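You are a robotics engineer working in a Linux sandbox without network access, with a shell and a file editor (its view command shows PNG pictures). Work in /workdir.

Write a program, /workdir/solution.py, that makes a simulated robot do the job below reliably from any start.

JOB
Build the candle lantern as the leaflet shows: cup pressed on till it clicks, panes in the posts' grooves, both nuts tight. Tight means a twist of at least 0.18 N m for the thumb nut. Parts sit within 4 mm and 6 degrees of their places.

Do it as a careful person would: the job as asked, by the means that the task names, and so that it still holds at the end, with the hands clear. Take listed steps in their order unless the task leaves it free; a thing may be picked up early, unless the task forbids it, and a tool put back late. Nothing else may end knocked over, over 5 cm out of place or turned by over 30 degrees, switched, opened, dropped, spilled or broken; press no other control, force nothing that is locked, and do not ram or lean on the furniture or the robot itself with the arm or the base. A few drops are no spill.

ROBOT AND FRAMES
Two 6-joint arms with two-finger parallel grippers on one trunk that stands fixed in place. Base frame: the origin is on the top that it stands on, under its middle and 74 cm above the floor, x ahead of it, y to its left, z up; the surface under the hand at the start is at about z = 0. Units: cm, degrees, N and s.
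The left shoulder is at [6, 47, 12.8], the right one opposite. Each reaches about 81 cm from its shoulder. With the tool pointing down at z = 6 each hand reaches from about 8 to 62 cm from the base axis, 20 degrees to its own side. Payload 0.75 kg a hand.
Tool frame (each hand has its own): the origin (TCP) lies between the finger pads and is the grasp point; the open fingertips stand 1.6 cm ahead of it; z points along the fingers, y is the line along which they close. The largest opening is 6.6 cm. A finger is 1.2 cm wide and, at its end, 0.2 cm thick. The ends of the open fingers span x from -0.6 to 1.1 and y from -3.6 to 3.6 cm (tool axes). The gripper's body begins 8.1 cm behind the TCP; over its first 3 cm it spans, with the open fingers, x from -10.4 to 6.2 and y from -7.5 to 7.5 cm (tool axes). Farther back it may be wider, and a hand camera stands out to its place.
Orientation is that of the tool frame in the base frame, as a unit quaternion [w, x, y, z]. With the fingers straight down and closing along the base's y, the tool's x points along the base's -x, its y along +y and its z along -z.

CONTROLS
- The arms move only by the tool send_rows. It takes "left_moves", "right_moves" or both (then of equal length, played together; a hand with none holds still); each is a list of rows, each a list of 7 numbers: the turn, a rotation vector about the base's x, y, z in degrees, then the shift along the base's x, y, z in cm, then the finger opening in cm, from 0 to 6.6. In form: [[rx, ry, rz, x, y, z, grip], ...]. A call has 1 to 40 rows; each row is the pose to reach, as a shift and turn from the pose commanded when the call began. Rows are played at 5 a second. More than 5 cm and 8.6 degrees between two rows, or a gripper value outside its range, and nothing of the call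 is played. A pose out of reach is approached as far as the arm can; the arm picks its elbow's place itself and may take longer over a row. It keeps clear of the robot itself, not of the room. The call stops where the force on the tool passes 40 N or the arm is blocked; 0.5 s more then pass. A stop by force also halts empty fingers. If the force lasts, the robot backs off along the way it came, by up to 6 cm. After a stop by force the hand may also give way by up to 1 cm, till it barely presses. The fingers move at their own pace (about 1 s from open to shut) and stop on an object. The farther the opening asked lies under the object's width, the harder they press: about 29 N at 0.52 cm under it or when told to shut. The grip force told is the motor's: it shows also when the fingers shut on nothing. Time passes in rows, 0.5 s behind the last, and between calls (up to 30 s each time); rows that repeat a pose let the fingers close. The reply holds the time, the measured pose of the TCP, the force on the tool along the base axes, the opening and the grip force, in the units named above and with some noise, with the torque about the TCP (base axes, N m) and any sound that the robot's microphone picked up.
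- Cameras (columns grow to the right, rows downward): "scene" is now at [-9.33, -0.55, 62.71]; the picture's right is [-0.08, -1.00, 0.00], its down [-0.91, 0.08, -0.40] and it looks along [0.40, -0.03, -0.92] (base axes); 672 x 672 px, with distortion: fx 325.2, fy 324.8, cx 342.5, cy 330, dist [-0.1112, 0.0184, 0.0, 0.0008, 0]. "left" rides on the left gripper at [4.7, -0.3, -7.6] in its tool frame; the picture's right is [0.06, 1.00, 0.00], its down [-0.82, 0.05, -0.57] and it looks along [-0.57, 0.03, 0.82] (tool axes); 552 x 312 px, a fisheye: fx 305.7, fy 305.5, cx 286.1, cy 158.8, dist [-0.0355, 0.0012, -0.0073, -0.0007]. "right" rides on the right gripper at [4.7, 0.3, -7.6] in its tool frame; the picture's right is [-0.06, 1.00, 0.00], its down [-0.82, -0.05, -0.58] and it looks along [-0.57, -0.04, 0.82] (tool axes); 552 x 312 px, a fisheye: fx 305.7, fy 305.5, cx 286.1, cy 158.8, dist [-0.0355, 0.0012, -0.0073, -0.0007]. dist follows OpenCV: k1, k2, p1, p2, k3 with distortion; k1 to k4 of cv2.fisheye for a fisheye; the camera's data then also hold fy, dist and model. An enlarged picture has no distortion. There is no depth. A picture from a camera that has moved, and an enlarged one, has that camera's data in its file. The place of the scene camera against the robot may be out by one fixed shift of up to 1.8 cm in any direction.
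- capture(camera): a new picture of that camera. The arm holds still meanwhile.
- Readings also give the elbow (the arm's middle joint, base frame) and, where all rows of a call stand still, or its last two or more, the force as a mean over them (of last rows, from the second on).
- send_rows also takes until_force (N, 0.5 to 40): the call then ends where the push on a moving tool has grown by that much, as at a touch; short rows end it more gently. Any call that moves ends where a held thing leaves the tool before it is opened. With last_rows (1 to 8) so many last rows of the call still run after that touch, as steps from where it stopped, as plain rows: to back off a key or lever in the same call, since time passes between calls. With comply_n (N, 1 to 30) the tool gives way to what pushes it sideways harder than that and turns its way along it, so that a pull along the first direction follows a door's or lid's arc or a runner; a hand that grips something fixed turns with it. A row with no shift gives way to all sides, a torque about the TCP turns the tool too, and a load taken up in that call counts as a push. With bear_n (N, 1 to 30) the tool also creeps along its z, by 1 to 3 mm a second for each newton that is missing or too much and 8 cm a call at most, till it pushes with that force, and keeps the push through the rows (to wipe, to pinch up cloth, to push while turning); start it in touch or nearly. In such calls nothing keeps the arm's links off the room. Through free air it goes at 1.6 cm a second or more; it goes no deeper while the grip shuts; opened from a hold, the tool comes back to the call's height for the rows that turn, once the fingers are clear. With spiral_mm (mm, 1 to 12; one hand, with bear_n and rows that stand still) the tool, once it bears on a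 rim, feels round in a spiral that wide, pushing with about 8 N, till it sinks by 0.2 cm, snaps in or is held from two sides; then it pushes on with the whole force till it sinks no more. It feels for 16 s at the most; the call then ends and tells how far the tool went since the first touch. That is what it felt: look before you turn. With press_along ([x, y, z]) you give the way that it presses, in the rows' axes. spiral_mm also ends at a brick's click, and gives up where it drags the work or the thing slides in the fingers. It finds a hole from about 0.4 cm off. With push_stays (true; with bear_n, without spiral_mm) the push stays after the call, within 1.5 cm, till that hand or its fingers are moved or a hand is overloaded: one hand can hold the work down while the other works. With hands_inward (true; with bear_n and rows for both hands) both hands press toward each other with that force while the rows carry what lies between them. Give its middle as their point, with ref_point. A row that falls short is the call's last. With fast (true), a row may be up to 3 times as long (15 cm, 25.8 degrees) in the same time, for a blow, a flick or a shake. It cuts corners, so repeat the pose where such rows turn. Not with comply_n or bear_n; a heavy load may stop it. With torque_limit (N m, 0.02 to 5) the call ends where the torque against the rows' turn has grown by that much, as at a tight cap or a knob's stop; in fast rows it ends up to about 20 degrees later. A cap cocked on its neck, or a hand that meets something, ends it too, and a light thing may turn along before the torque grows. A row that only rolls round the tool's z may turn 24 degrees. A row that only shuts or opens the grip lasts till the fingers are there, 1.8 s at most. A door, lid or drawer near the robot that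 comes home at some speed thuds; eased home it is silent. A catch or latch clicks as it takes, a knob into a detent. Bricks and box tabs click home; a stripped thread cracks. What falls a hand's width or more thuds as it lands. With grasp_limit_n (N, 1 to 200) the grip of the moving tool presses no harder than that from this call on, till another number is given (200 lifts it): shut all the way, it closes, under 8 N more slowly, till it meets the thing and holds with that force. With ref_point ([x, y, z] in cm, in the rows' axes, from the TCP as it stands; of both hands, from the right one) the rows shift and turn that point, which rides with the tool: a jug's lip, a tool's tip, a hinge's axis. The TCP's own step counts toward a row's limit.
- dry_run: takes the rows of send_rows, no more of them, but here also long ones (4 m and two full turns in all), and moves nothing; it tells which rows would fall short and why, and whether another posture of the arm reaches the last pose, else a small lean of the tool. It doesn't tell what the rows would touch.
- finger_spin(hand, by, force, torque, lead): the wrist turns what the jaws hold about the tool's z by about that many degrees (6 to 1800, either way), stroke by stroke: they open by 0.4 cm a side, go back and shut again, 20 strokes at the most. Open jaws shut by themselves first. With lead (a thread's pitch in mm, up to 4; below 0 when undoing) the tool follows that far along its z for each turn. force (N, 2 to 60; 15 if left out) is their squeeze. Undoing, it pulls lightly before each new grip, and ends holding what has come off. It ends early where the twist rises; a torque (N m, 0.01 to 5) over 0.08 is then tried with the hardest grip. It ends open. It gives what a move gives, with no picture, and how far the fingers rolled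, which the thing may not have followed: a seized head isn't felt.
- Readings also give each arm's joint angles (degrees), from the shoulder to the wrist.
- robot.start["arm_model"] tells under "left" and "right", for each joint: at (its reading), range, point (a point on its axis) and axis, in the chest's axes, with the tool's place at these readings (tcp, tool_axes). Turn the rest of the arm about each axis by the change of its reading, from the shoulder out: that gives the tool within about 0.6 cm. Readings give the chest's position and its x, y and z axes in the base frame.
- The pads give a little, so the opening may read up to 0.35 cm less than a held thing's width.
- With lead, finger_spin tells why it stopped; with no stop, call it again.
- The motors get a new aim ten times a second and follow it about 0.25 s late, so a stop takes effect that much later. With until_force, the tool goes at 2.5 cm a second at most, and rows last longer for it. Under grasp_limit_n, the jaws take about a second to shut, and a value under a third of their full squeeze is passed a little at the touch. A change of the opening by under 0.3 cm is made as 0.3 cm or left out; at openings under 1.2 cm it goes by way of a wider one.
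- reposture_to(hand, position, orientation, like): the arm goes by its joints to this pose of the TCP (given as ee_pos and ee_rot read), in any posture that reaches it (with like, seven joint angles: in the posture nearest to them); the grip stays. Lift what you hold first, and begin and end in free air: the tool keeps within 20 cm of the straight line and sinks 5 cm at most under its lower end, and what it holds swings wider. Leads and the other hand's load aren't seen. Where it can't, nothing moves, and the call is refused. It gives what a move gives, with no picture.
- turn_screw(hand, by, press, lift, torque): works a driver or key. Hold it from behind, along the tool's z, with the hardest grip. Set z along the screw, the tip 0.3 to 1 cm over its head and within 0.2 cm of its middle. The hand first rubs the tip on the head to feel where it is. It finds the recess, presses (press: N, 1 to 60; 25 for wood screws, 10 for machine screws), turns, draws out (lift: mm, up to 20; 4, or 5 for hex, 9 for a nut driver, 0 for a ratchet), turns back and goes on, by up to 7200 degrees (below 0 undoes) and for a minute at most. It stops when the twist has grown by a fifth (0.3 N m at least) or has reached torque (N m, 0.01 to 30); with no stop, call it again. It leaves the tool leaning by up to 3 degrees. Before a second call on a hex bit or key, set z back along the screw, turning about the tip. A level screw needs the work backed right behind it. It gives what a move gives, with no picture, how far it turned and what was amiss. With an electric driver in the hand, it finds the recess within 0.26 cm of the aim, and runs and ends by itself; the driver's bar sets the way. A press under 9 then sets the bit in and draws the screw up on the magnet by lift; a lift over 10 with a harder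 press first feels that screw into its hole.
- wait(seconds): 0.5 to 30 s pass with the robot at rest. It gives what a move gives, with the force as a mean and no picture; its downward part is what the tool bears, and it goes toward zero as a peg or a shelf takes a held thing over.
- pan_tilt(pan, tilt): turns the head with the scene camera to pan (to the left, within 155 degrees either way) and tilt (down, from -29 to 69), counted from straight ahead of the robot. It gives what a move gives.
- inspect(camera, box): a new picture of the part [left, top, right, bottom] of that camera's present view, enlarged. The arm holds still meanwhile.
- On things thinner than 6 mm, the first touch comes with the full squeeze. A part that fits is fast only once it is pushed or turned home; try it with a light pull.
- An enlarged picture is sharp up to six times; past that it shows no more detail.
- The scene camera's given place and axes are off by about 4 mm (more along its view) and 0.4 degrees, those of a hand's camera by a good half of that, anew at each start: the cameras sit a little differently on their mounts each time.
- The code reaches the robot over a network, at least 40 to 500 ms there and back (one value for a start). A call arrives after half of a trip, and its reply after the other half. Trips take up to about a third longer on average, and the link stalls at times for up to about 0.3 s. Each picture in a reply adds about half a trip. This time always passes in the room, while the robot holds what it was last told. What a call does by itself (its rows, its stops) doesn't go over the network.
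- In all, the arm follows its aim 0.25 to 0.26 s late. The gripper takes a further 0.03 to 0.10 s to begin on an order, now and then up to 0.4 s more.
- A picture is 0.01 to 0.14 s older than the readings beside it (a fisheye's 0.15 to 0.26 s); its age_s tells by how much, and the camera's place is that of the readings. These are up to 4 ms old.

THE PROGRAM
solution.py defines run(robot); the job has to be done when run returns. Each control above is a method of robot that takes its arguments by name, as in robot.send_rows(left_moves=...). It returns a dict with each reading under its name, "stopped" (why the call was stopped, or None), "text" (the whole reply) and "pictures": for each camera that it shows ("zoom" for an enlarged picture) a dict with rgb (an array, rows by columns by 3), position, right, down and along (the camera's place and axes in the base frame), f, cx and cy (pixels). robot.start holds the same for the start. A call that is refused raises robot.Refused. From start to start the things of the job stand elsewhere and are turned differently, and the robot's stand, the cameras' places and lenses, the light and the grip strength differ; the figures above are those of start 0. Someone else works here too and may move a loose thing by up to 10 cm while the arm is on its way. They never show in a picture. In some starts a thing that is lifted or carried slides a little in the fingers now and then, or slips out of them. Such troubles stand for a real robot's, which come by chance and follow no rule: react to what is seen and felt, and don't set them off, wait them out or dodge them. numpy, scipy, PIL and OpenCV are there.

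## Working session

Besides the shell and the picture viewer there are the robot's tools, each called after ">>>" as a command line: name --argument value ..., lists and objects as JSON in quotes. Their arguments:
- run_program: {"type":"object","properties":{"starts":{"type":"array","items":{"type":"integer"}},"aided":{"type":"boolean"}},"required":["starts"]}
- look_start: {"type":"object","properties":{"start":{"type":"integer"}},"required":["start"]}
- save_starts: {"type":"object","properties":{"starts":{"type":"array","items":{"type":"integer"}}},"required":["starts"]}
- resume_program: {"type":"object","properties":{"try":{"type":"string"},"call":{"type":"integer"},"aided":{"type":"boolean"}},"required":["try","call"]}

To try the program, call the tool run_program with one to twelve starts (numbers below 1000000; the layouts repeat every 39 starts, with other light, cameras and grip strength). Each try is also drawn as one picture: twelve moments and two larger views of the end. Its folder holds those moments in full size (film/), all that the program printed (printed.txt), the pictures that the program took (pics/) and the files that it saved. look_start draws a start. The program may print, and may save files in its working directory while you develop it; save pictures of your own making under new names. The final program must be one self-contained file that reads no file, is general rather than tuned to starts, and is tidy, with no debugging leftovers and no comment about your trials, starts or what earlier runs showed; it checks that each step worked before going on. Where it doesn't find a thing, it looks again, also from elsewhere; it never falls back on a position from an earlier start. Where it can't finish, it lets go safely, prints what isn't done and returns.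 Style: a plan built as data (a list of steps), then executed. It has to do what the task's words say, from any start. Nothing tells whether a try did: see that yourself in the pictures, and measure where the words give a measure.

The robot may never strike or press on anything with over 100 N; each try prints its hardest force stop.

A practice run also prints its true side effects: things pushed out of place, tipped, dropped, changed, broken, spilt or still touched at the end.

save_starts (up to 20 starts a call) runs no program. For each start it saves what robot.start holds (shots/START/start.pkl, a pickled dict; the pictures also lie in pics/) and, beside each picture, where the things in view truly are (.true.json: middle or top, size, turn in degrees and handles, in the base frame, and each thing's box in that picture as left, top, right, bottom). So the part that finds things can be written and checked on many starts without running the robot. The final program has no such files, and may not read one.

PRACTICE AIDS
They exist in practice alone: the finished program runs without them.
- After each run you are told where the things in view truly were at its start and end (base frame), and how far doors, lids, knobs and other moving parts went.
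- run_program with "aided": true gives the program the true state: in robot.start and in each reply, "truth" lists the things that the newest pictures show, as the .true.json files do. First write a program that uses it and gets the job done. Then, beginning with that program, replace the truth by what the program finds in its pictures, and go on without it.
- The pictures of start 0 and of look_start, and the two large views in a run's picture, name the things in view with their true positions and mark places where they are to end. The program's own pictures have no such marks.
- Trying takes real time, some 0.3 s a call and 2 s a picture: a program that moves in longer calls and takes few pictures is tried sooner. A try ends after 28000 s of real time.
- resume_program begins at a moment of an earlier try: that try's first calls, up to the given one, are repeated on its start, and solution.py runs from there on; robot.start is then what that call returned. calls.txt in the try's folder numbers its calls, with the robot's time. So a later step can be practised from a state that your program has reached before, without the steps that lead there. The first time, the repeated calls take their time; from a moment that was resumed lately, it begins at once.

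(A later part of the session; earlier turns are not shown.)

>>> run_program --starts '[80,81,82,85,90,91,96,98,100,104,111,115]' --aided true

```text
start 80: the program ran to its end; ended at 1726 s after 1025 calls; force stops 0; side effects: none; picture: runs/037_start80/film.png
truly, at the start (base frame, cm): lantern base middle [29.5, 9.0, 9.5], turned -1.0 degrees; beeswax candle middle [47.4, -20.9, 3.5], turned -68.0 degrees; corner post middle [42.5, 40.4, 8.5], turned -90.0 degrees; glass pane middle [40.5, -14.4, 7.0], turned 0.0 degrees; corner post middle [42.5, 34.8, 8.5], turned 0.0 degrees; glass pane middle [40.5, -19.4, 7.0], turned 0.0 degrees; corner post middle [42.5, 29.2, 8.5], turned -90.0 degrees; glass pane middle [40.5, -24.6, 7.0], turned 0.0 degrees; corner post middle [42.5, 23.6, 8.5], turned 180.0 degrees; glass pane middle [40.5, -29.4, 7.0], turned 0.0 degrees; top frame middle [18.1, 28.8, 0.8], turned 176.0 degrees; copper hood middle [28.1, -14.6, 2.8], turned 20.0 degrees; strap handle middle [37.3, -39.6, 3.8], turned 152.0 degrees; candle cup middle [6.9, -15.4, 1.7], turned 24.0 degrees; thumb nut middle [15.0, -32.3, 0.8], turned -18.0 degrees; thumb nut middle [22.1, -30.3, 0.8], turned -139.0 degrees
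truly, at the end (base frame, cm): lantern base middle [16.0, -5.8, 9.5], turned 42.0 degrees; beeswax candle middle [15.9, -5.9, 7.1], turned -146.0 degrees; corner post middle [22.8, -6.2, 8.7], turned 132.0 degrees; glass pane middle [12.5, -9.1, 8.7], turned 132.0 degrees; corner post middle [15.6, -12.6, 8.7], turned 42.0 degrees; glass pane middle [19.3, -9.4, 8.7], turned 42.0 degrees; corner post middle [9.2, -5.5, 8.7], turned -48.0 degrees; glass pane middle [12.8, -2.3, 8.7], turned 42.0 degrees; corner post middle [16.3, 0.9, 8.7], turned -138.0 degrees; glass pane middle [19.5, -2.6, 8.7], turned 132.0 degrees; top frame middle [15.9, -5.9, 16.0], turned 42.0 degrees; copper hood middle [16.0, -6.0, 18.8], turned -48.0 degrees; strap handle middle [16.0, -5.9, 20.6], turned -138.0 degrees; candle cup middle [16.0, -5.8, 3.9], turned 6.0 degrees; thumb nut middle [22.3, -0.2, 17.9], turned -14.0 degrees; thumb nut middle [9.6, -11.5, 17.9], turned 67.0 degrees
press the cup on: the cup does not click
press the cup on: the cup does not click
finished True

start 81: the program ran to its end; ended at 1860 s after 902 calls; force stops 0; side effects: none; picture: runs/037_start81/film.png
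truly, at the start (base frame, cm): lantern base middle [37.8, 9.9, 9.5], turned -89.0 degrees; beeswax candle middle [20.2, 4.3, 3.5], turned 67.0 degrees; corner post middle [47.5, 45.4, 8.5], turned -90.0 degrees; glass pane middle [45.5, -9.4, 7.0], turned 0.0 degrees; corner post middle [47.5, 39.8, 8.5], turned 0.0 degrees; glass pane middle [45.5, -14.4, 7.0], turned 0.0 degrees; corner post middle [47.5, 34.2, 8.5], turned -90.0 degrees; glass pane middle [45.5, -19.6, 7.0], turned 0.0 degrees; corner post middle [47.5, 28.6, 8.5], turned 180.0 degrees; glass pane middle [45.5, -24.4, 7.0], turned 0.0 degrees; top frame middle [29.2, 44.3, 0.8], turned -84.0 degrees; copper hood middle [18.1, -25.0, 2.8], turned -103.0 degrees; strap handle middle [31.9, -18.5, 3.8], turned 100.0 degrees; candle cup middle [55.4, 11.0, 1.7], turned -175.0 degrees; thumb nut middle [37.8, 23.3, 0.8], turned -63.0 degrees; thumb nut middle [24.2, -11.8, 0.8], turned -30.0 degrees
truly, at the end (base frame, cm): lantern base middle [16.0, -2.7, 9.5], turned -147.0 degrees; beeswax candle middle [16.0, -2.7, 7.1], turned 43.0 degrees; corner post middle [14.5, -9.4, 8.7], turned 33.0 degrees; glass pane middle [11.9, -5.3, 8.7], turned 123.0 degrees; corner post middle [17.4, 3.9, 8.7], turned -147.0 degrees; glass pane middle [18.5, -6.7, 8.7], turned 33.0 degrees; corner post middle [9.3, -1.3, 8.7], turned -57.0 degrees; glass pane middle [13.3, 1.4, 8.7], turned 33.0 degrees; corner post middle [22.6, -4.1, 8.7], turned 122.0 degrees; glass pane middle [19.9, -0.1, 8.7], turned 123.0 degrees; top frame middle [16.0, -2.8, 16.0], turned -147.0 degrees; copper hood middle [16.0, -2.7, 18.8], turned -57.0 degrees; strap handle middle [16.0, -2.8, 20.6], turned 33.0 degrees; candle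 cup middle [16.0, -2.7, 3.9], turned 112.0 degrees; thumb nut middle [8.9, -7.4, 17.9], turned -113.0 degrees; thumb nut middle [23.1, 1.9, 17.9], turned 9.0 degrees
set nut 1 on its rod: the nut is not where it was
run nut 1 down: the nut 1 does not turn freely
finished True

start 82: the program ran to its end; ended at 241 s after 99 calls; force stops 0; side effects: lantern handle is still touched; picture: runs/037_start82/film.png
truly, at the start (base frame, cm): lantern base middle [38.7, 10.0, 9.5], turned -90.0 degrees; beeswax candle middle [15.6, 2.0, 3.5], turned 65.0 degrees; corner post middle [47.5, 45.4, 8.5], turned -90.0 degrees; glass pane middle [45.5, -9.4, 7.0], turned 0.0 degrees; corner post middle [47.5, 39.8, 8.5], turned 0.0 degrees; glass pane middle [45.5, -14.4, 7.0], turned 0.0 degrees; corner post middle [47.5, 34.2, 8.5], turned -90.0 degrees; glass pane middle [45.5, -19.6, 7.0], turned 0.0 degrees; corner post middle [47.5, 28.6, 8.5], turned 180.0 degrees; glass pane middle [45.5, -24.4, 7.0], turned 0.0 degrees; top frame middle [24.0, 32.5, 0.8], turned -82.0 degrees; copper hood middle [15.5, -34.1, 2.8], turned -116.0 degrees; strap handle middle [36.9, -2.7, 3.8], turned 0.0 degrees; candle cup middle [32.5, -9.2, 1.7], turned -95.0 degrees; thumb nut middle [28.1, 17.6, 0.8], turned -47.0 degrees; thumb nut middle [26.1, -17.5, 0.8], turned 49.0 degrees
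truly, at the end (base frame, cm): lantern base middle [38.7, 10.0, 9.5], turned -90.0 degrees; beeswax candle middle [8.2, 17.8, 3.5], turned 50.0 degrees; corner post middle [47.5, 45.4, 8.5], turned -90.0 degrees; glass pane middle [45.5, -9.4, 7.0], turned 0.0 degrees; corner post middle [47.5, 39.8, 8.5], turned 0.0 degrees; glass pane middle [45.5, -14.4, 7.0], turned 0.0 degrees; corner post middle [47.5, 34.2, 8.5], turned -90.0 degrees; glass pane middle [45.5, -19.6, 7.0], turned 0.0 degrees; corner post middle [47.5, 28.6, 8.5], turned 180.0 degrees; glass pane middle [45.5, -24.4, 7.0], turned 0.0 degrees; top frame middle [24.0, 32.5, 0.8], turned -82.0 degrees; copper hood middle [15.5, -34.1, 2.8], turned -116.0 degrees; strap handle middle [36.8, -2.7, 12.8], turned 0.0 degrees; candle cup middle [32.5, -9.2, 1.7], turned -95.0 degrees; thumb nut middle [28.1, 17.6, 0.8], turned -47.0 degrees; thumb nut middle [26.1, -17.5, 0.8], turned 49.0 degrees
press the cup on: row 7 steps farther than a row can; nothing moved
press the cup on: row 1 steps farther than a row can; nothing moved
press the cup on: row 5 steps farther than a row can; nothing moved
press the cup on: row 1 steps farther than a row can; nothing moved
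press the cup on: row 1 steps farther than a row can; nothing moved
let go: row 1 steps farther than a row can; nothing moved
let go: row 1 steps farther than a row can; nothing moved
not done: press the cup on

start 85: the program ran to its end; ended at 702 s after 392 calls; force stops 0; side effects: lantern pane is still touched; picture: runs/037_start85/film.png
truly, at the start (base frame, cm): lantern base middle [39.5, 10.0, 9.5], turned -90.0 degrees; beeswax candle middle [28.2, 3.4, 3.5], turned 130.0 degrees; corner post middle [47.5, 45.4, 8.5], turned -90.0 degrees; glass pane middle [45.5, -9.4, 7.0], turned 0.0 degrees; corner post middle [47.5, 39.8, 8.5], turned 0.0 degrees; glass pane middle [45.5, -14.4, 7.0], turned 0.0 degrees; corner post middle [47.5, 34.2, 8.5], turned -90.0 degrees; glass pane middle [45.5, -19.6, 7.0], turned 0.0 degrees; corner post middle [47.5, 28.6, 8.5], turned 180.0 degrees; glass pane middle [45.5, -24.4, 7.0], turned 0.0 degrees; top frame middle [31.4, 37.2, 0.8], turned 106.0 degrees; copper hood middle [31.4, -6.8, 2.8], turned 27.0 degrees; strap handle middle [24.5, -17.7, 3.8], turned -18.0 degrees; candle cup middle [24.5, 20.3, 1.7], turned -65.0 degrees; thumb nut middle [55.3, 5.6, 0.8], turned -42.0 degrees; thumb nut middle [41.9, -37.6, 0.8], turned 64.0 degrees
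truly, at the end (base frame, cm): lantern base middle [15.8, -6.0, 9.5], turned -135.0 degrees; beeswax candle middle [15.9, -6.0, 7.1], turned 86.0 degrees; corner post middle [9.1, -5.9, 8.7], turned -46.0 degrees; glass pane middle [45.5, -9.4, 7.0], turned 0.0 degrees; corner post middle [15.9, 0.8, 8.7], turned -135.0 degrees; glass pane middle [45.5, -14.4, 7.0], turned 0.0 degrees; corner post middle [15.8, -12.8, 8.7], turned 45.0 degrees; glass pane middle [45.5, -19.6, 7.0], turned 0.0 degrees; corner post middle [22.6, -6.0, 8.7], turned 135.0 degrees; glass pane middle [19.1, -2.3, 23.1], turned 134.0 degrees; top frame middle [31.4, 37.2, 0.8], turned 106.0 degrees; copper hood middle [32.0, -33.9, 2.8], turned -63.0 degrees; strap handle middle [27.8, -25.8, 3.8], turned 27.0 degrees; candle cup middle [15.8, -6.0, 3.9], turned -80.0 degrees; thumb nut middle [55.3, 5.6, 0.8], turned -42.0 degrees; thumb nut middle [41.9, -37.6, 0.8], turned 64.0 degrees
slide pane 1 in: the right arm has no free way
slide pane 1 in: the right arm has no free way
slide pane 1 in: the right arm has no free way
slide pane 1 in: the right arm has no free way
slide pane 1 in: the right arm has no free way
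let go: the right arm has no free way
let go: the right arm has no free way
not done: slide pane 1 in

start 90: the program ran to its end; ended at 530 s after 371 calls; force stops 0; side effects: none; picture: runs/037_start90/film.png
truly, at the start (base frame, cm): lantern base middle [45.1, 6.5, 9.5], turned 92.0 degrees; beeswax candle middle [31.2, 6.3, 3.5], turned 87.0 degrees; corner post middle [47.5, 45.4, 8.5], turned -90.0 degrees; glass pane middle [45.5, -9.4, 7.0], turned 0.0 degrees; corner post middle [47.5, 39.8, 8.5], turned 0.0 degrees; glass pane middle [45.5, -14.4, 7.0], turned 0.0 degrees; corner post middle [47.5, 34.2, 8.5], turned -90.0 degrees; glass pane middle [45.5, -19.6, 7.0], turned 0.0 degrees; corner post middle [47.5, 28.6, 8.5], turned 180.0 degrees; glass pane middle [45.5, -24.4, 7.0], turned 0.0 degrees; top frame middle [32.8, 35.4, 0.8], turned 81.0 degrees; copper hood middle [26.6, -1.8, 2.8], turned -171.0 degrees; strap handle middle [54.6, -21.1, 3.8], turned -95.0 degrees; candle cup middle [30.5, 17.9, 1.7], turned -3.0 degrees; thumb nut middle [32.5, -26.1, 0.8], turned -161.0 degrees; thumb nut middle [16.2, -24.7, 0.8], turned 143.0 degrees
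truly, at the end (base frame, cm): lantern base middle [46.2, 5.4, 9.5], turned 92.0 degrees; beeswax candle middle [31.2, 6.3, 3.5], turned 87.0 degrees; corner post middle [47.5, 45.4, 8.5], turned -90.0 degrees; glass pane middle [45.5, -9.4, 7.0], turned 0.0 degrees; corner post middle [47.5, 39.8, 8.5], turned 0.0 degrees; glass pane middle [45.5, -14.4, 7.0], turned 0.0 degrees; corner post middle [47.5, 34.2, 8.5], turned -90.0 degrees; glass pane middle [45.5, -19.6, 7.0], turned 0.0 degrees; corner post middle [47.5, 28.6, 8.5], turned 180.0 degrees; glass pane middle [45.5, -24.4, 7.0], turned 0.0 degrees; top frame middle [32.8, 35.4, 0.8], turned 81.0 degrees; copper hood middle [26.6, -1.8, 2.8], turned -171.0 degrees; strap handle middle [54.6, -21.1, 3.8], turned -95.0 degrees; candle cup middle [30.6, 17.6, 1.7], turned 0.0 degrees; thumb nut middle [32.5, -26.1, 0.8], turned -161.0 degrees; thumb nut middle [16.2, -24.7, 0.8], turned 143.0 degrees
press the cup on: the cup does not click
press the cup on: the cup does not click
press the cup on: the cup does not click
press the cup on: the cup does not click
press the cup on: the cup does not click
not done: press the cup on

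start 91: the program ran to its end; ended at 475 s after 318 calls; force stops 1, the hardest at 40 N; side effects: none; picture: runs/037_start91/film.png
truly, at the start (base frame, cm): lantern base middle [42.0, 5.3, 9.5], turned 59.0 degrees; beeswax candle middle [38.1, 34.1, 3.5], turned 36.0 degrees; corner post middle [42.5, 45.4, 8.5], turned -90.0 degrees; glass pane middle [40.5, -9.4, 7.0], turned 0.0 degrees; corner post middle [42.5, 39.8, 8.5], turned 0.0 degrees; glass pane middle [40.5, -14.4, 7.0], turned 0.0 degrees; corner post middle [42.5, 34.2, 8.5], turned -90.0 degrees; glass pane middle [40.5, -19.6, 7.0], turned 0.0 degrees; corner post middle [42.5, 28.6, 8.5], turned 180.0 degrees; glass pane middle [40.5, -24.4, 7.0], turned 0.0 degrees; top frame middle [24.3, 42.7, 0.8], turned 87.0 degrees; copper hood middle [10.3, -11.0, 2.8], turned -142.0 degrees; strap handle middle [26.4, -31.6, 3.8], turned 1.0 degrees; candle cup middle [25.7, -2.2, 1.7], turned -93.0 degrees; thumb nut middle [19.6, 4.4, 0.8], turned -51.0 degrees; thumb nut middle [31.0, -19.9, 0.8], turned 89.0 degrees
truly, at the end (base frame, cm): lantern base middle [26.2, -3.0, 10.4], turned 103.0 degrees; beeswax candle middle [38.1, 34.1, 3.5], turned 36.0 degrees; corner post middle [42.5, 45.4, 8.5], turned -90.0 degrees; glass pane middle [40.5, -9.7, 7.0], turned 0.0 degrees; corner post middle [42.5, 39.8, 8.5], turned 0.0 degrees; glass pane middle [40.5, -14.4, 7.0], turned 0.0 degrees; corner post middle [42.5, 34.2, 8.5], turned -90.0 degrees; glass pane middle [40.5, -19.6, 7.0], turned 0.0 degrees; corner post middle [42.5, 28.6, 8.5], turned 180.0 degrees; glass pane middle [40.5, -24.4, 7.0], turned 0.0 degrees; top frame middle [24.3, 42.7, 0.8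], turned 87.0 degrees; copper hood middle [10.3, -11.0, 2.8], turned -142.0 degrees; strap handle middle [26.4, -31.6, 3.8], turned 1.0 degrees; candle cup middle [26.1, -2.5, 4.8], turned -68.0 degrees; thumb nut middle [19.6, 4.3, 0.9], turned -51.0 degrees; thumb nut middle [31.0, -19.9, 0.8], turned 89.0 degrees
press the cup on: the cup does not click
press the cup on: the cup does not click
press the cup on: the cup does not click
press the cup on: the cup does not click
press the cup on: the cup does not click
let go: a move was cut short
not done: press the cup on

start 96: the program ran to its end; ended at 433 s after 269 calls; force stops 3, the hardest at 43 N; side effects: lantern cup is still touched; picture: runs/037_start96/film.png
truly, at the start (base frame, cm): lantern base middle [43.2, 4.8, 9.5], turned -13.0 degrees; beeswax candle middle [21.4, 0.6, 3.5], turned 129.0 degrees; corner post middle [47.5, 35.4, 8.5], turned -90.0 degrees; glass pane middle [45.5, -19.4, 7.0], turned 0.0 degrees; corner post middle [47.5, 29.8, 8.5], turned 0.0 degrees; glass pane middle [45.5, -24.4, 7.0], turned 0.0 degrees; corner post middle [47.5, 24.2, 8.5], turned -90.0 degrees; glass pane middle [45.5, -29.6, 7.0], turned 0.0 degrees; corner post middle [47.5, 18.6, 8.5], turned 180.0 degrees; glass pane middle [45.5, -34.4, 7.0], turned 0.0 degrees; top frame middle [20.8, 27.6, 0.8], turned 133.0 degrees; copper hood middle [41.9, -46.9, 2.8], turned 175.0 degrees; strap handle middle [26.2, -29.7, 3.8], turned 112.0 degrees; candle cup middle [50.2, -9.6, 1.7], turned 41.0 degrees; thumb nut middle [14.7, 2.1, 0.8], turned 159.0 degrees; thumb nut middle [29.3, -43.9, 0.8], turned 179.0 degrees
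truly, at the end (base frame, cm): lantern base middle [32.9, 6.8, 10.1], turned 27.0 degrees; beeswax candle middle [13.5, 11.9, 3.5], turned 129.0 degrees; corner post middle [47.5, 35.4, 8.5], turned -90.0 degrees; glass pane middle [45.5, -19.4, 7.0], turned 0.0 degrees; corner post middle [47.5, 29.8, 8.5], turned 0.0 degrees; glass pane middle [45.5, -24.4, 7.0], turned 0.0 degrees; corner post middle [47.5, 24.2, 8.5], turned -90.0 degrees; glass pane middle [45.5, -29.6, 7.0], turned 0.0 degrees; corner post middle [47.5, 18.6, 8.5], turned 180.0 degrees; glass pane middle [45.5, -34.4, 7.0], turned 0.0 degrees; top frame middle [20.8, 27.6, 0.8], turned 133.0 degrees; copper hood middle [41.9, -46.9, 2.8], turned 175.0 degrees; strap handle middle [26.2, -29.7, 3.8], turned 112.0 degrees; candle cup middle [32.7, 6.6, 4.5], turned 50.0 degrees; thumb nut middle [14.7, 2.1, 0.8], turned 159.0 degrees; thumb nut middle [29.3, -43.9, 0.8], turned 179.0 degrees
press the cup on: the cup does not click
press the cup on: the cup does not click
press the cup on: a move was cut short
press the cup on: the cup does not click
press the cup on: a move was cut short
let go: a move was cut short
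let go: row 10 steps farther than a row can; nothing moved
not done: press the cup on

start 98: the program ran to its end; ended at 1774 s after 938 calls; force stops 0; side effects: none; picture: runs/037_start98/film.png
truly, at the start (base frame, cm): lantern base middle [45.3, -5.6, 9.5], turned -104.0 degrees; beeswax candle middle [23.9, -13.7, 3.5], turned -109.0 degrees; corner post middle [47.5, 25.4, 8.5], turned -90.0 degrees; glass pane middle [45.5, -29.4, 7.0], turned 0.0 degrees; corner post middle [47.5, 19.8, 8.5], turned 0.0 degrees; glass pane middle [45.5, -34.4, 7.0], turned 0.0 degrees; corner post middle [47.5, 14.2, 8.5], turned -90.0 degrees; glass pane middle [45.5, -39.6, 7.0], turned 0.0 degrees; corner post middle [47.5, 8.6, 8.5], turned 180.0 degrees; glass pane middle [45.5, -44.4, 7.0], turned 0.0 degrees; top frame middle [25.7, 28.8, 0.8], turned -168.0 degrees; copper hood middle [22.6, -24.0, 2.8], turned -149.0 degrees; strap handle middle [42.4, -57.4, 3.8], turned -1.0 degrees; candle cup middle [30.6, 14.3, 1.7], turned -85.0 degrees; thumb nut middle [44.8, -23.2, 0.8], turned -86.0 degrees; thumb nut middle [33.7, -49.5, 0.8], turned 65.0 degrees
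truly, at the end (base frame, cm): lantern base middle [16.7, -6.7, 9.5], turned -135.0 degrees; beeswax candle middle [16.6, -6.6, 7.1], turned -169.0 degrees; corner post middle [23.5, -6.6, 8.7], turned 135.0 degrees; glass pane middle [13.3, -10.2, 8.7], turned 135.0 degrees; corner post middle [16.7, -13.5, 8.7], turned 45.0 degrees; glass pane middle [20.0, -10.1, 8.7], turned 46.0 degrees; corner post middle [9.9, -6.7, 8.7], turned -44.0 degrees; glass pane middle [13.1, -3.3, 8.7], turned 45.0 degrees; corner post middle [16.6, 0.1, 8.7], turned -135.0 degrees; glass pane middle [20.0, -3.2, 8.7], turned 135.0 degrees; top frame middle [16.7, -6.8, 16.0], turned 45.0 degrees; copper hood middle [16.7, -6.8, 18.8], turned -135.0 degrees; strap handle middle [16.7, -6.9, 20.6], turned 45.0 degrees; candle cup middle [16.7, -6.7, 3.9], turned -130.0 degrees; thumb nut middle [10.7, -12.7, 17.9], turned 91.0 degrees; thumb nut middle [22.6, -0.6, 17.9], turned 140.0 degrees
finished True

start 100: the program ran to its end; ended at 370 s after 223 calls; force stops 3, the hardest at 53 N; side effects: lantern cup is still touched; picture: runs/037_start100/film.png
truly, at the start (base frame, cm): lantern base middle [28.5, 6.0, 9.5], turned -87.0 degrees; beeswax candle middle [27.7, -8.8, 3.5], turned -34.0 degrees; corner post middle [32.5, 40.4, 8.5], turned -90.0 degrees; glass pane middle [30.5, -14.4, 7.0], turned 0.0 degrees; corner post middle [32.5, 34.8, 8.5], turned 0.0 degrees; glass pane middle [30.5, -19.4, 7.0], turned 0.0 degrees; corner post middle [32.5, 29.2, 8.5], turned -90.0 degrees; glass pane middle [30.5, -24.6, 7.0], turned 0.0 degrees; corner post middle [32.5, 23.6, 8.5], turned 180.0 degrees; glass pane middle [30.5, -29.4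, 7.0], turned 0.0 degrees; top frame middle [-0.5, 26.4, 0.8], turned -46.0 degrees; copper hood middle [4.9, -19.1, 2.8], turned 89.0 degrees; strap handle middle [13.4, -30.6, 3.8], turned 174.0 degrees; candle cup middle [15.0, -17.1, 1.7], turned -34.0 degrees; thumb nut middle [17.4, -6.1, 0.8], turned -22.0 degrees; thumb nut middle [15.9, 9.3, 0.8], turned 138.0 degrees
truly, at the end (base frame, cm): lantern base middle [30.9, 3.1, 15.4], turned -94.0 degrees; beeswax candle middle [26.0, -10.4, 2.9], turned -10.0 degrees; corner post middle [32.5, 40.4, 8.5], turned -90.0 degrees; glass pane middle [30.5, -14.4, 7.0], turned 0.0 degrees; corner post middle [32.5, 34.8, 8.5], turned 0.0 degrees; glass pane middle [30.5, -19.4, 7.0], turned 0.0 degrees; corner post middle [32.5, 29.2, 8.5], turned -90.0 degrees; glass pane middle [30.5, -24.6, 7.0], turned 0.0 degrees; corner post middle [32.5, 23.6, 8.5], turned 180.0 degrees; glass pane middle [30.5, -29.4, 7.0], turned 0.0 degrees; top frame middle [-0.5, 26.4, 0.8], turned -46.0 degrees; copper hood middle [4.9, -19.1, 2.8], turned 89.0 degrees; strap handle middle [13.4, -30.6, 3.8], turned 174.0 degrees; candle cup middle [30.8, 2.5, 9.8], turned 19.0 degrees; thumb nut middle [17.4, -6.1, 0.8], turned -22.0 degrees; thumb nut middle [15.9, 9.3, 0.8], turned 138.0 degrees
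press the cup on: the cup is not where it was
press the cup on: the cup does not click
press the cup on: the cup does not click
press the cup on: the cup does not click
press the cup on: a move was cut short
let go: a move was cut short
let go: a move was cut short
not done: press the cup on

start 104: the program ran to its end; ended at 46 s after 33 calls; force stops 0; side effects: none; picture: runs/037_start104/film.png
truly, at the start (base frame, cm): lantern base middle [40.7, 8.5, 9.5], turned -86.0 degrees; beeswax candle middle [20.6, 16.8, 3.5], turned 34.0 degrees; corner post middle [47.5, 45.4, 8.5], turned -90.0 degrees; glass pane middle [45.5, -9.4, 7.0], turned 0.0 degrees; corner post middle [47.5, 39.8, 8.5], turned 0.0 degrees; glass pane middle [45.5, -14.4, 7.0], turned 0.0 degrees; corner post middle [47.5, 34.2, 8.5], turned -90.0 degrees; glass pane middle [45.5, -19.6, 7.0], turned 0.0 degrees; corner post middle [47.5, 28.6, 8.5], turned 180.0 degrees; glass pane middle [45.5, -24.4, 7.0], turned 0.0 degrees; top frame middle [33.5, 48.3, 0.8], turned 13.0 degrees; copper hood middle [30.9, -22.1, 2.8], turned 83.0 degrees; strap handle middle [48.6, -32.5, 3.8], turned -156.0 degrees; candle cup middle [37.3, 25.4, 1.7], turned -113.0 degrees; thumb nut middle [52.8, 6.5, 0.8], turned -91.0 degrees; thumb nut middle [29.5, 11.9, 0.8], turned 159.0 degrees
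truly, at the end (base frame, cm): lantern base middle [40.7, 8.5, 9.5], turned -86.0 degrees; beeswax candle middle [20.6, 16.8, 3.5], turned 34.0 degrees; corner post middle [47.5, 45.4, 8.5], turned -90.0 degrees; glass pane middle [45.5, -9.4, 7.0], turned 0.0 degrees; corner post middle [47.5, 39.8, 8.5], turned 0.0 degrees; glass pane middle [45.5, -14.4, 7.0], turned 0.0 degrees; corner post middle [47.5, 34.2, 8.5], turned -90.0 degrees; glass pane middle [45.5, -19.6, 7.0], turned 0.0 degrees; corner post middle [47.5, 28.6, 8.5], turned 180.0 degrees; glass pane middle [45.5, -24.4, 7.0], turned 0.0 degrees; top frame middle [33.5, 48.3, 0.8], turned 13.0 degrees; copper hood middle [30.9, -22.1, 2.8], turned 83.0 degrees; strap handle middle [48.6, -32.5, 3.8], turned -156.0 degrees; candle cup middle [37.3, 25.4, 1.7], turned -113.0 degrees; thumb nut middle [52.8, 6.5, 0.8], turned -91.0 degrees; thumb nut middle [29.5, 11.9, 0.8], turned 159.0 degrees
learn the arms' errors: row 2 steps farther than a row can; nothing moved
learn the arms' errors: row 1 steps farther than a row can; nothing moved
learn the arms' errors: row 1 steps farther than a row can; nothing moved
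learn the arms' errors: row 1 steps farther than a row can; nothing moved
learn the arms' errors: row 1 steps farther than a row can; nothing moved
let go: row 1 steps farther than a row can; nothing moved
let go: row 1 steps farther than a row can; nothing moved
not done: learn the arms' errors

start 111: the program ran to its end; ended at 504 s after 302 calls; force stops 0; side effects: none; picture: runs/037_start111/film.png
truly, at the start (base frame, cm): lantern base middle [39.9, 2.8, 9.5], turned 163.0 degrees; beeswax candle middle [7.8, -21.0, 3.5], turned -12.0 degrees; corner post middle [42.5, 40.4, 8.5], turned -90.0 degrees; glass pane middle [40.5, -14.4, 7.0], turned 0.0 degrees; corner post middle [42.5, 34.8, 8.5], turned 0.0 degrees; glass pane middle [40.5, -19.4, 7.0], turned 0.0 degrees; corner post middle [42.5, 29.2, 8.5], turned -90.0 degrees; glass pane middle [40.5, -24.6, 7.0], turned 0.0 degrees; corner post middle [42.5, 23.6, 8.5], turned 180.0 degrees; glass pane middle [40.5, -29.4, 7.0], turned 0.0 degrees; top frame middle [16.8, 30.8, 0.8], turned -159.0 degrees; copper hood middle [13.4, -12.4, 2.8], turned 100.0 degrees; strap handle middle [12.6, -32.1, 3.8], turned 2.0 degrees; candle cup middle [21.7, 14.0, 1.7], turned 171.0 degrees; thumb nut middle [14.6, -4.8, 0.8], turned -96.0 degrees; thumb nut middle [21.3, -2.0, 0.8], turned -100.0 degrees
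truly, at the end (base frame, cm): lantern base middle [40.1, 2.3, 9.5], turned 163.0 degrees; beeswax candle middle [40.1, 2.2, 7.1], turned 150.0 degrees; corner post middle [42.5, 40.4, 8.5], turned -90.0 degrees; glass pane middle [40.5, -14.4, 7.0], turned 0.0 degrees; corner post middle [42.5, 34.8, 8.5], turned 0.0 degrees; glass pane middle [40.5, -19.4, 7.0], turned 0.0 degrees; corner post middle [42.5, 29.2, 8.5], turned -90.0 degrees; glass pane middle [40.5, -24.6, 7.0], turned 0.0 degrees; corner post middle [42.5, 23.6, 8.5], turned 180.0 degrees; glass pane middle [40.5, -29.4, 7.0], turned 0.0 degrees; top frame middle [16.8, 30.8, 0.8], turned -159.0 degrees; copper hood middle [13.4, -12.4, 2.8], turned 100.0 degrees; strap handle middle [12.6, -32.1, 3.8], turned 2.0 degrees; candle cup middle [40.1, 2.3, 3.9], turned -162.0 degrees; thumb nut middle [14.6, -4.8, 0.8], turned -96.0 degrees; thumb nut middle [21.3, -2.0, 0.8], turned -100.0 degrees
press the cup on: the cup does not click
press the cup on: the cup does not click
put post 1 in: the base is not where it was
put post 1 in: the base is not where it was
put post 1 in: the base is not where it was
put post 1 in: the base is not where it was
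put post 1 in: the base is not where it was
not done: put post 1 in

start 115: the program ran to its end; ended at 1435 s after 931 calls; force stops 0; side effects: none; picture: runs/037_start115/film.png
truly, at the start (base frame, cm): lantern base middle [44.5, 3.4, 9.5], turned 168.0 degrees; beeswax candle middle [30.3, 10.0, 3.5], turned -35.0 degrees; corner post middle [47.5, 45.4, 8.5], turned -90.0 degrees; glass pane middle [45.5, -9.4, 7.0], turned 0.0 degrees; corner post middle [47.5, 39.8, 8.5], turned 0.0 degrees; glass pane middle [45.5, -14.4, 7.0], turned 0.0 degrees; corner post middle [47.5, 34.2, 8.5], turned -90.0 degrees; glass pane middle [45.5, -19.6, 7.0], turned 0.0 degrees; corner post middle [47.5, 28.6, 8.5], turned 180.0 degrees; glass pane middle [45.5, -24.4, 7.0], turned 0.0 degrees; top frame middle [24.9, 33.0, 0.8], turned -24.0 degrees; copper hood middle [13.7, -24.7, 2.8], turned 123.0 degrees; strap handle middle [35.4, -29.5, 3.8], turned -84.0 degrees; candle cup middle [23.4, 11.6, 1.7], turned 122.0 degrees; thumb nut middle [17.1, -10.6, 0.8], turned -119.0 degrees; thumb nut middle [23.6, -29.7, 0.8], turned 145.0 degrees
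truly, at the end (base frame, cm): lantern base middle [16.1, -6.3, 9.5], turned -135.0 degrees; beeswax candle middle [16.2, -6.4, 7.1], turned 71.0 degrees; corner post middle [22.9, -6.2, 8.7], turned 135.0 degrees; glass pane middle [12.8, -9.6, 8.7], turned 135.0 degrees; corner post middle [16.2, -13.1, 8.7], turned 45.0 degrees; glass pane middle [19.6, -9.6, 8.7], turned 45.0 degrees; corner post middle [9.3, -6.3, 8.7], turned -45.0 degrees; glass pane middle [12.7, -2.9, 8.7], turned 45.0 degrees; corner post middle [16.1, 0.5, 8.7], turned -136.0 degrees; glass pane middle [19.5, -2.9, 8.7], turned 135.0 degrees; top frame middle [16.1, -6.2, 16.0], turned -135.0 degrees; copper hood middle [16.1, -6.2, 18.8], turned 135.0 degrees; strap handle middle [16.1, -6.4, 20.6], turned -134.0 degrees; candle cup middle [16.1, -6.3, 3.9], turned 162.0 degrees; thumb nut middle [15.9, -22.4, 1.3], turned -176.0 degrees; thumb nut middle [22.1, -0.3, 18.5], turned 162.0 degrees
press the cup on: the cup does not click
put post 1 in: the base is not where it was
slide pane 1 in: the base is not where it was
set nut 2 on its rod: a move was cut short
set nut 2 on its rod: no nut is to be seen
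set nut 2 on its rod: no nut is to be seen
set nut 2 on its rod: no nut is to be seen
set nut 2 on its rod: no nut is to be seen
not done: set nut 2 on its rod
```

```bash
cd /workdir; ls; wc -l src/*.py; ls runs | tail -20
```

```text
__pycache__
cal5.pkl
cal5left.pkl
cal5right.pkl
dev.py
dry.py
dry_1.txt
dry_2.txt
dry_a.txt
dry_b.txt
dryall.sh
explib.py
harness.py
kin0.py
layouts.json
mont.py
o1.txt
o2.txt
ov.py
parfit.py
pics
plot.py
runs
shots
solution.py
src
src_bak1
src_old
start0
t1.py
t10.py
t11.py
t12.py
t13.py
t14.py
t15.py
t16.py
t17.py
t18.py
t19.py
t2.py
t20.py
t21.py
t22.py
t23.py
t24.py
t25.py
t26.py
t27.py
t28.py
t29.py
t3.py
t30.py
t31.py
t4.py
t5.py
t6.py
t7.py
t8.py
t9.py
tab.py
upgrade.py
    78 src/a_geom.py
   155 src/b_shape.py
   196 src/c_parts.py
   326 src/d_view.py
   144 src/e_kin.py
   178 src/f_arm.py
   101 src/g_plan.py
   164 src/h_sight.py
   146 src/j_job.py
   338 src/k_move.py
   411 src/l_build.py
    62 src/m_plan.py
  2299 total
033_start44
033_start46
034_start39
034_start42
034_start44
034_start46
035_start44
036_start44
037_start100
037_start104
037_start111
037_start115
037_start80
037_start81
037_start82
037_start85
037_start90
037_start91
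037_start96
037_start98
```

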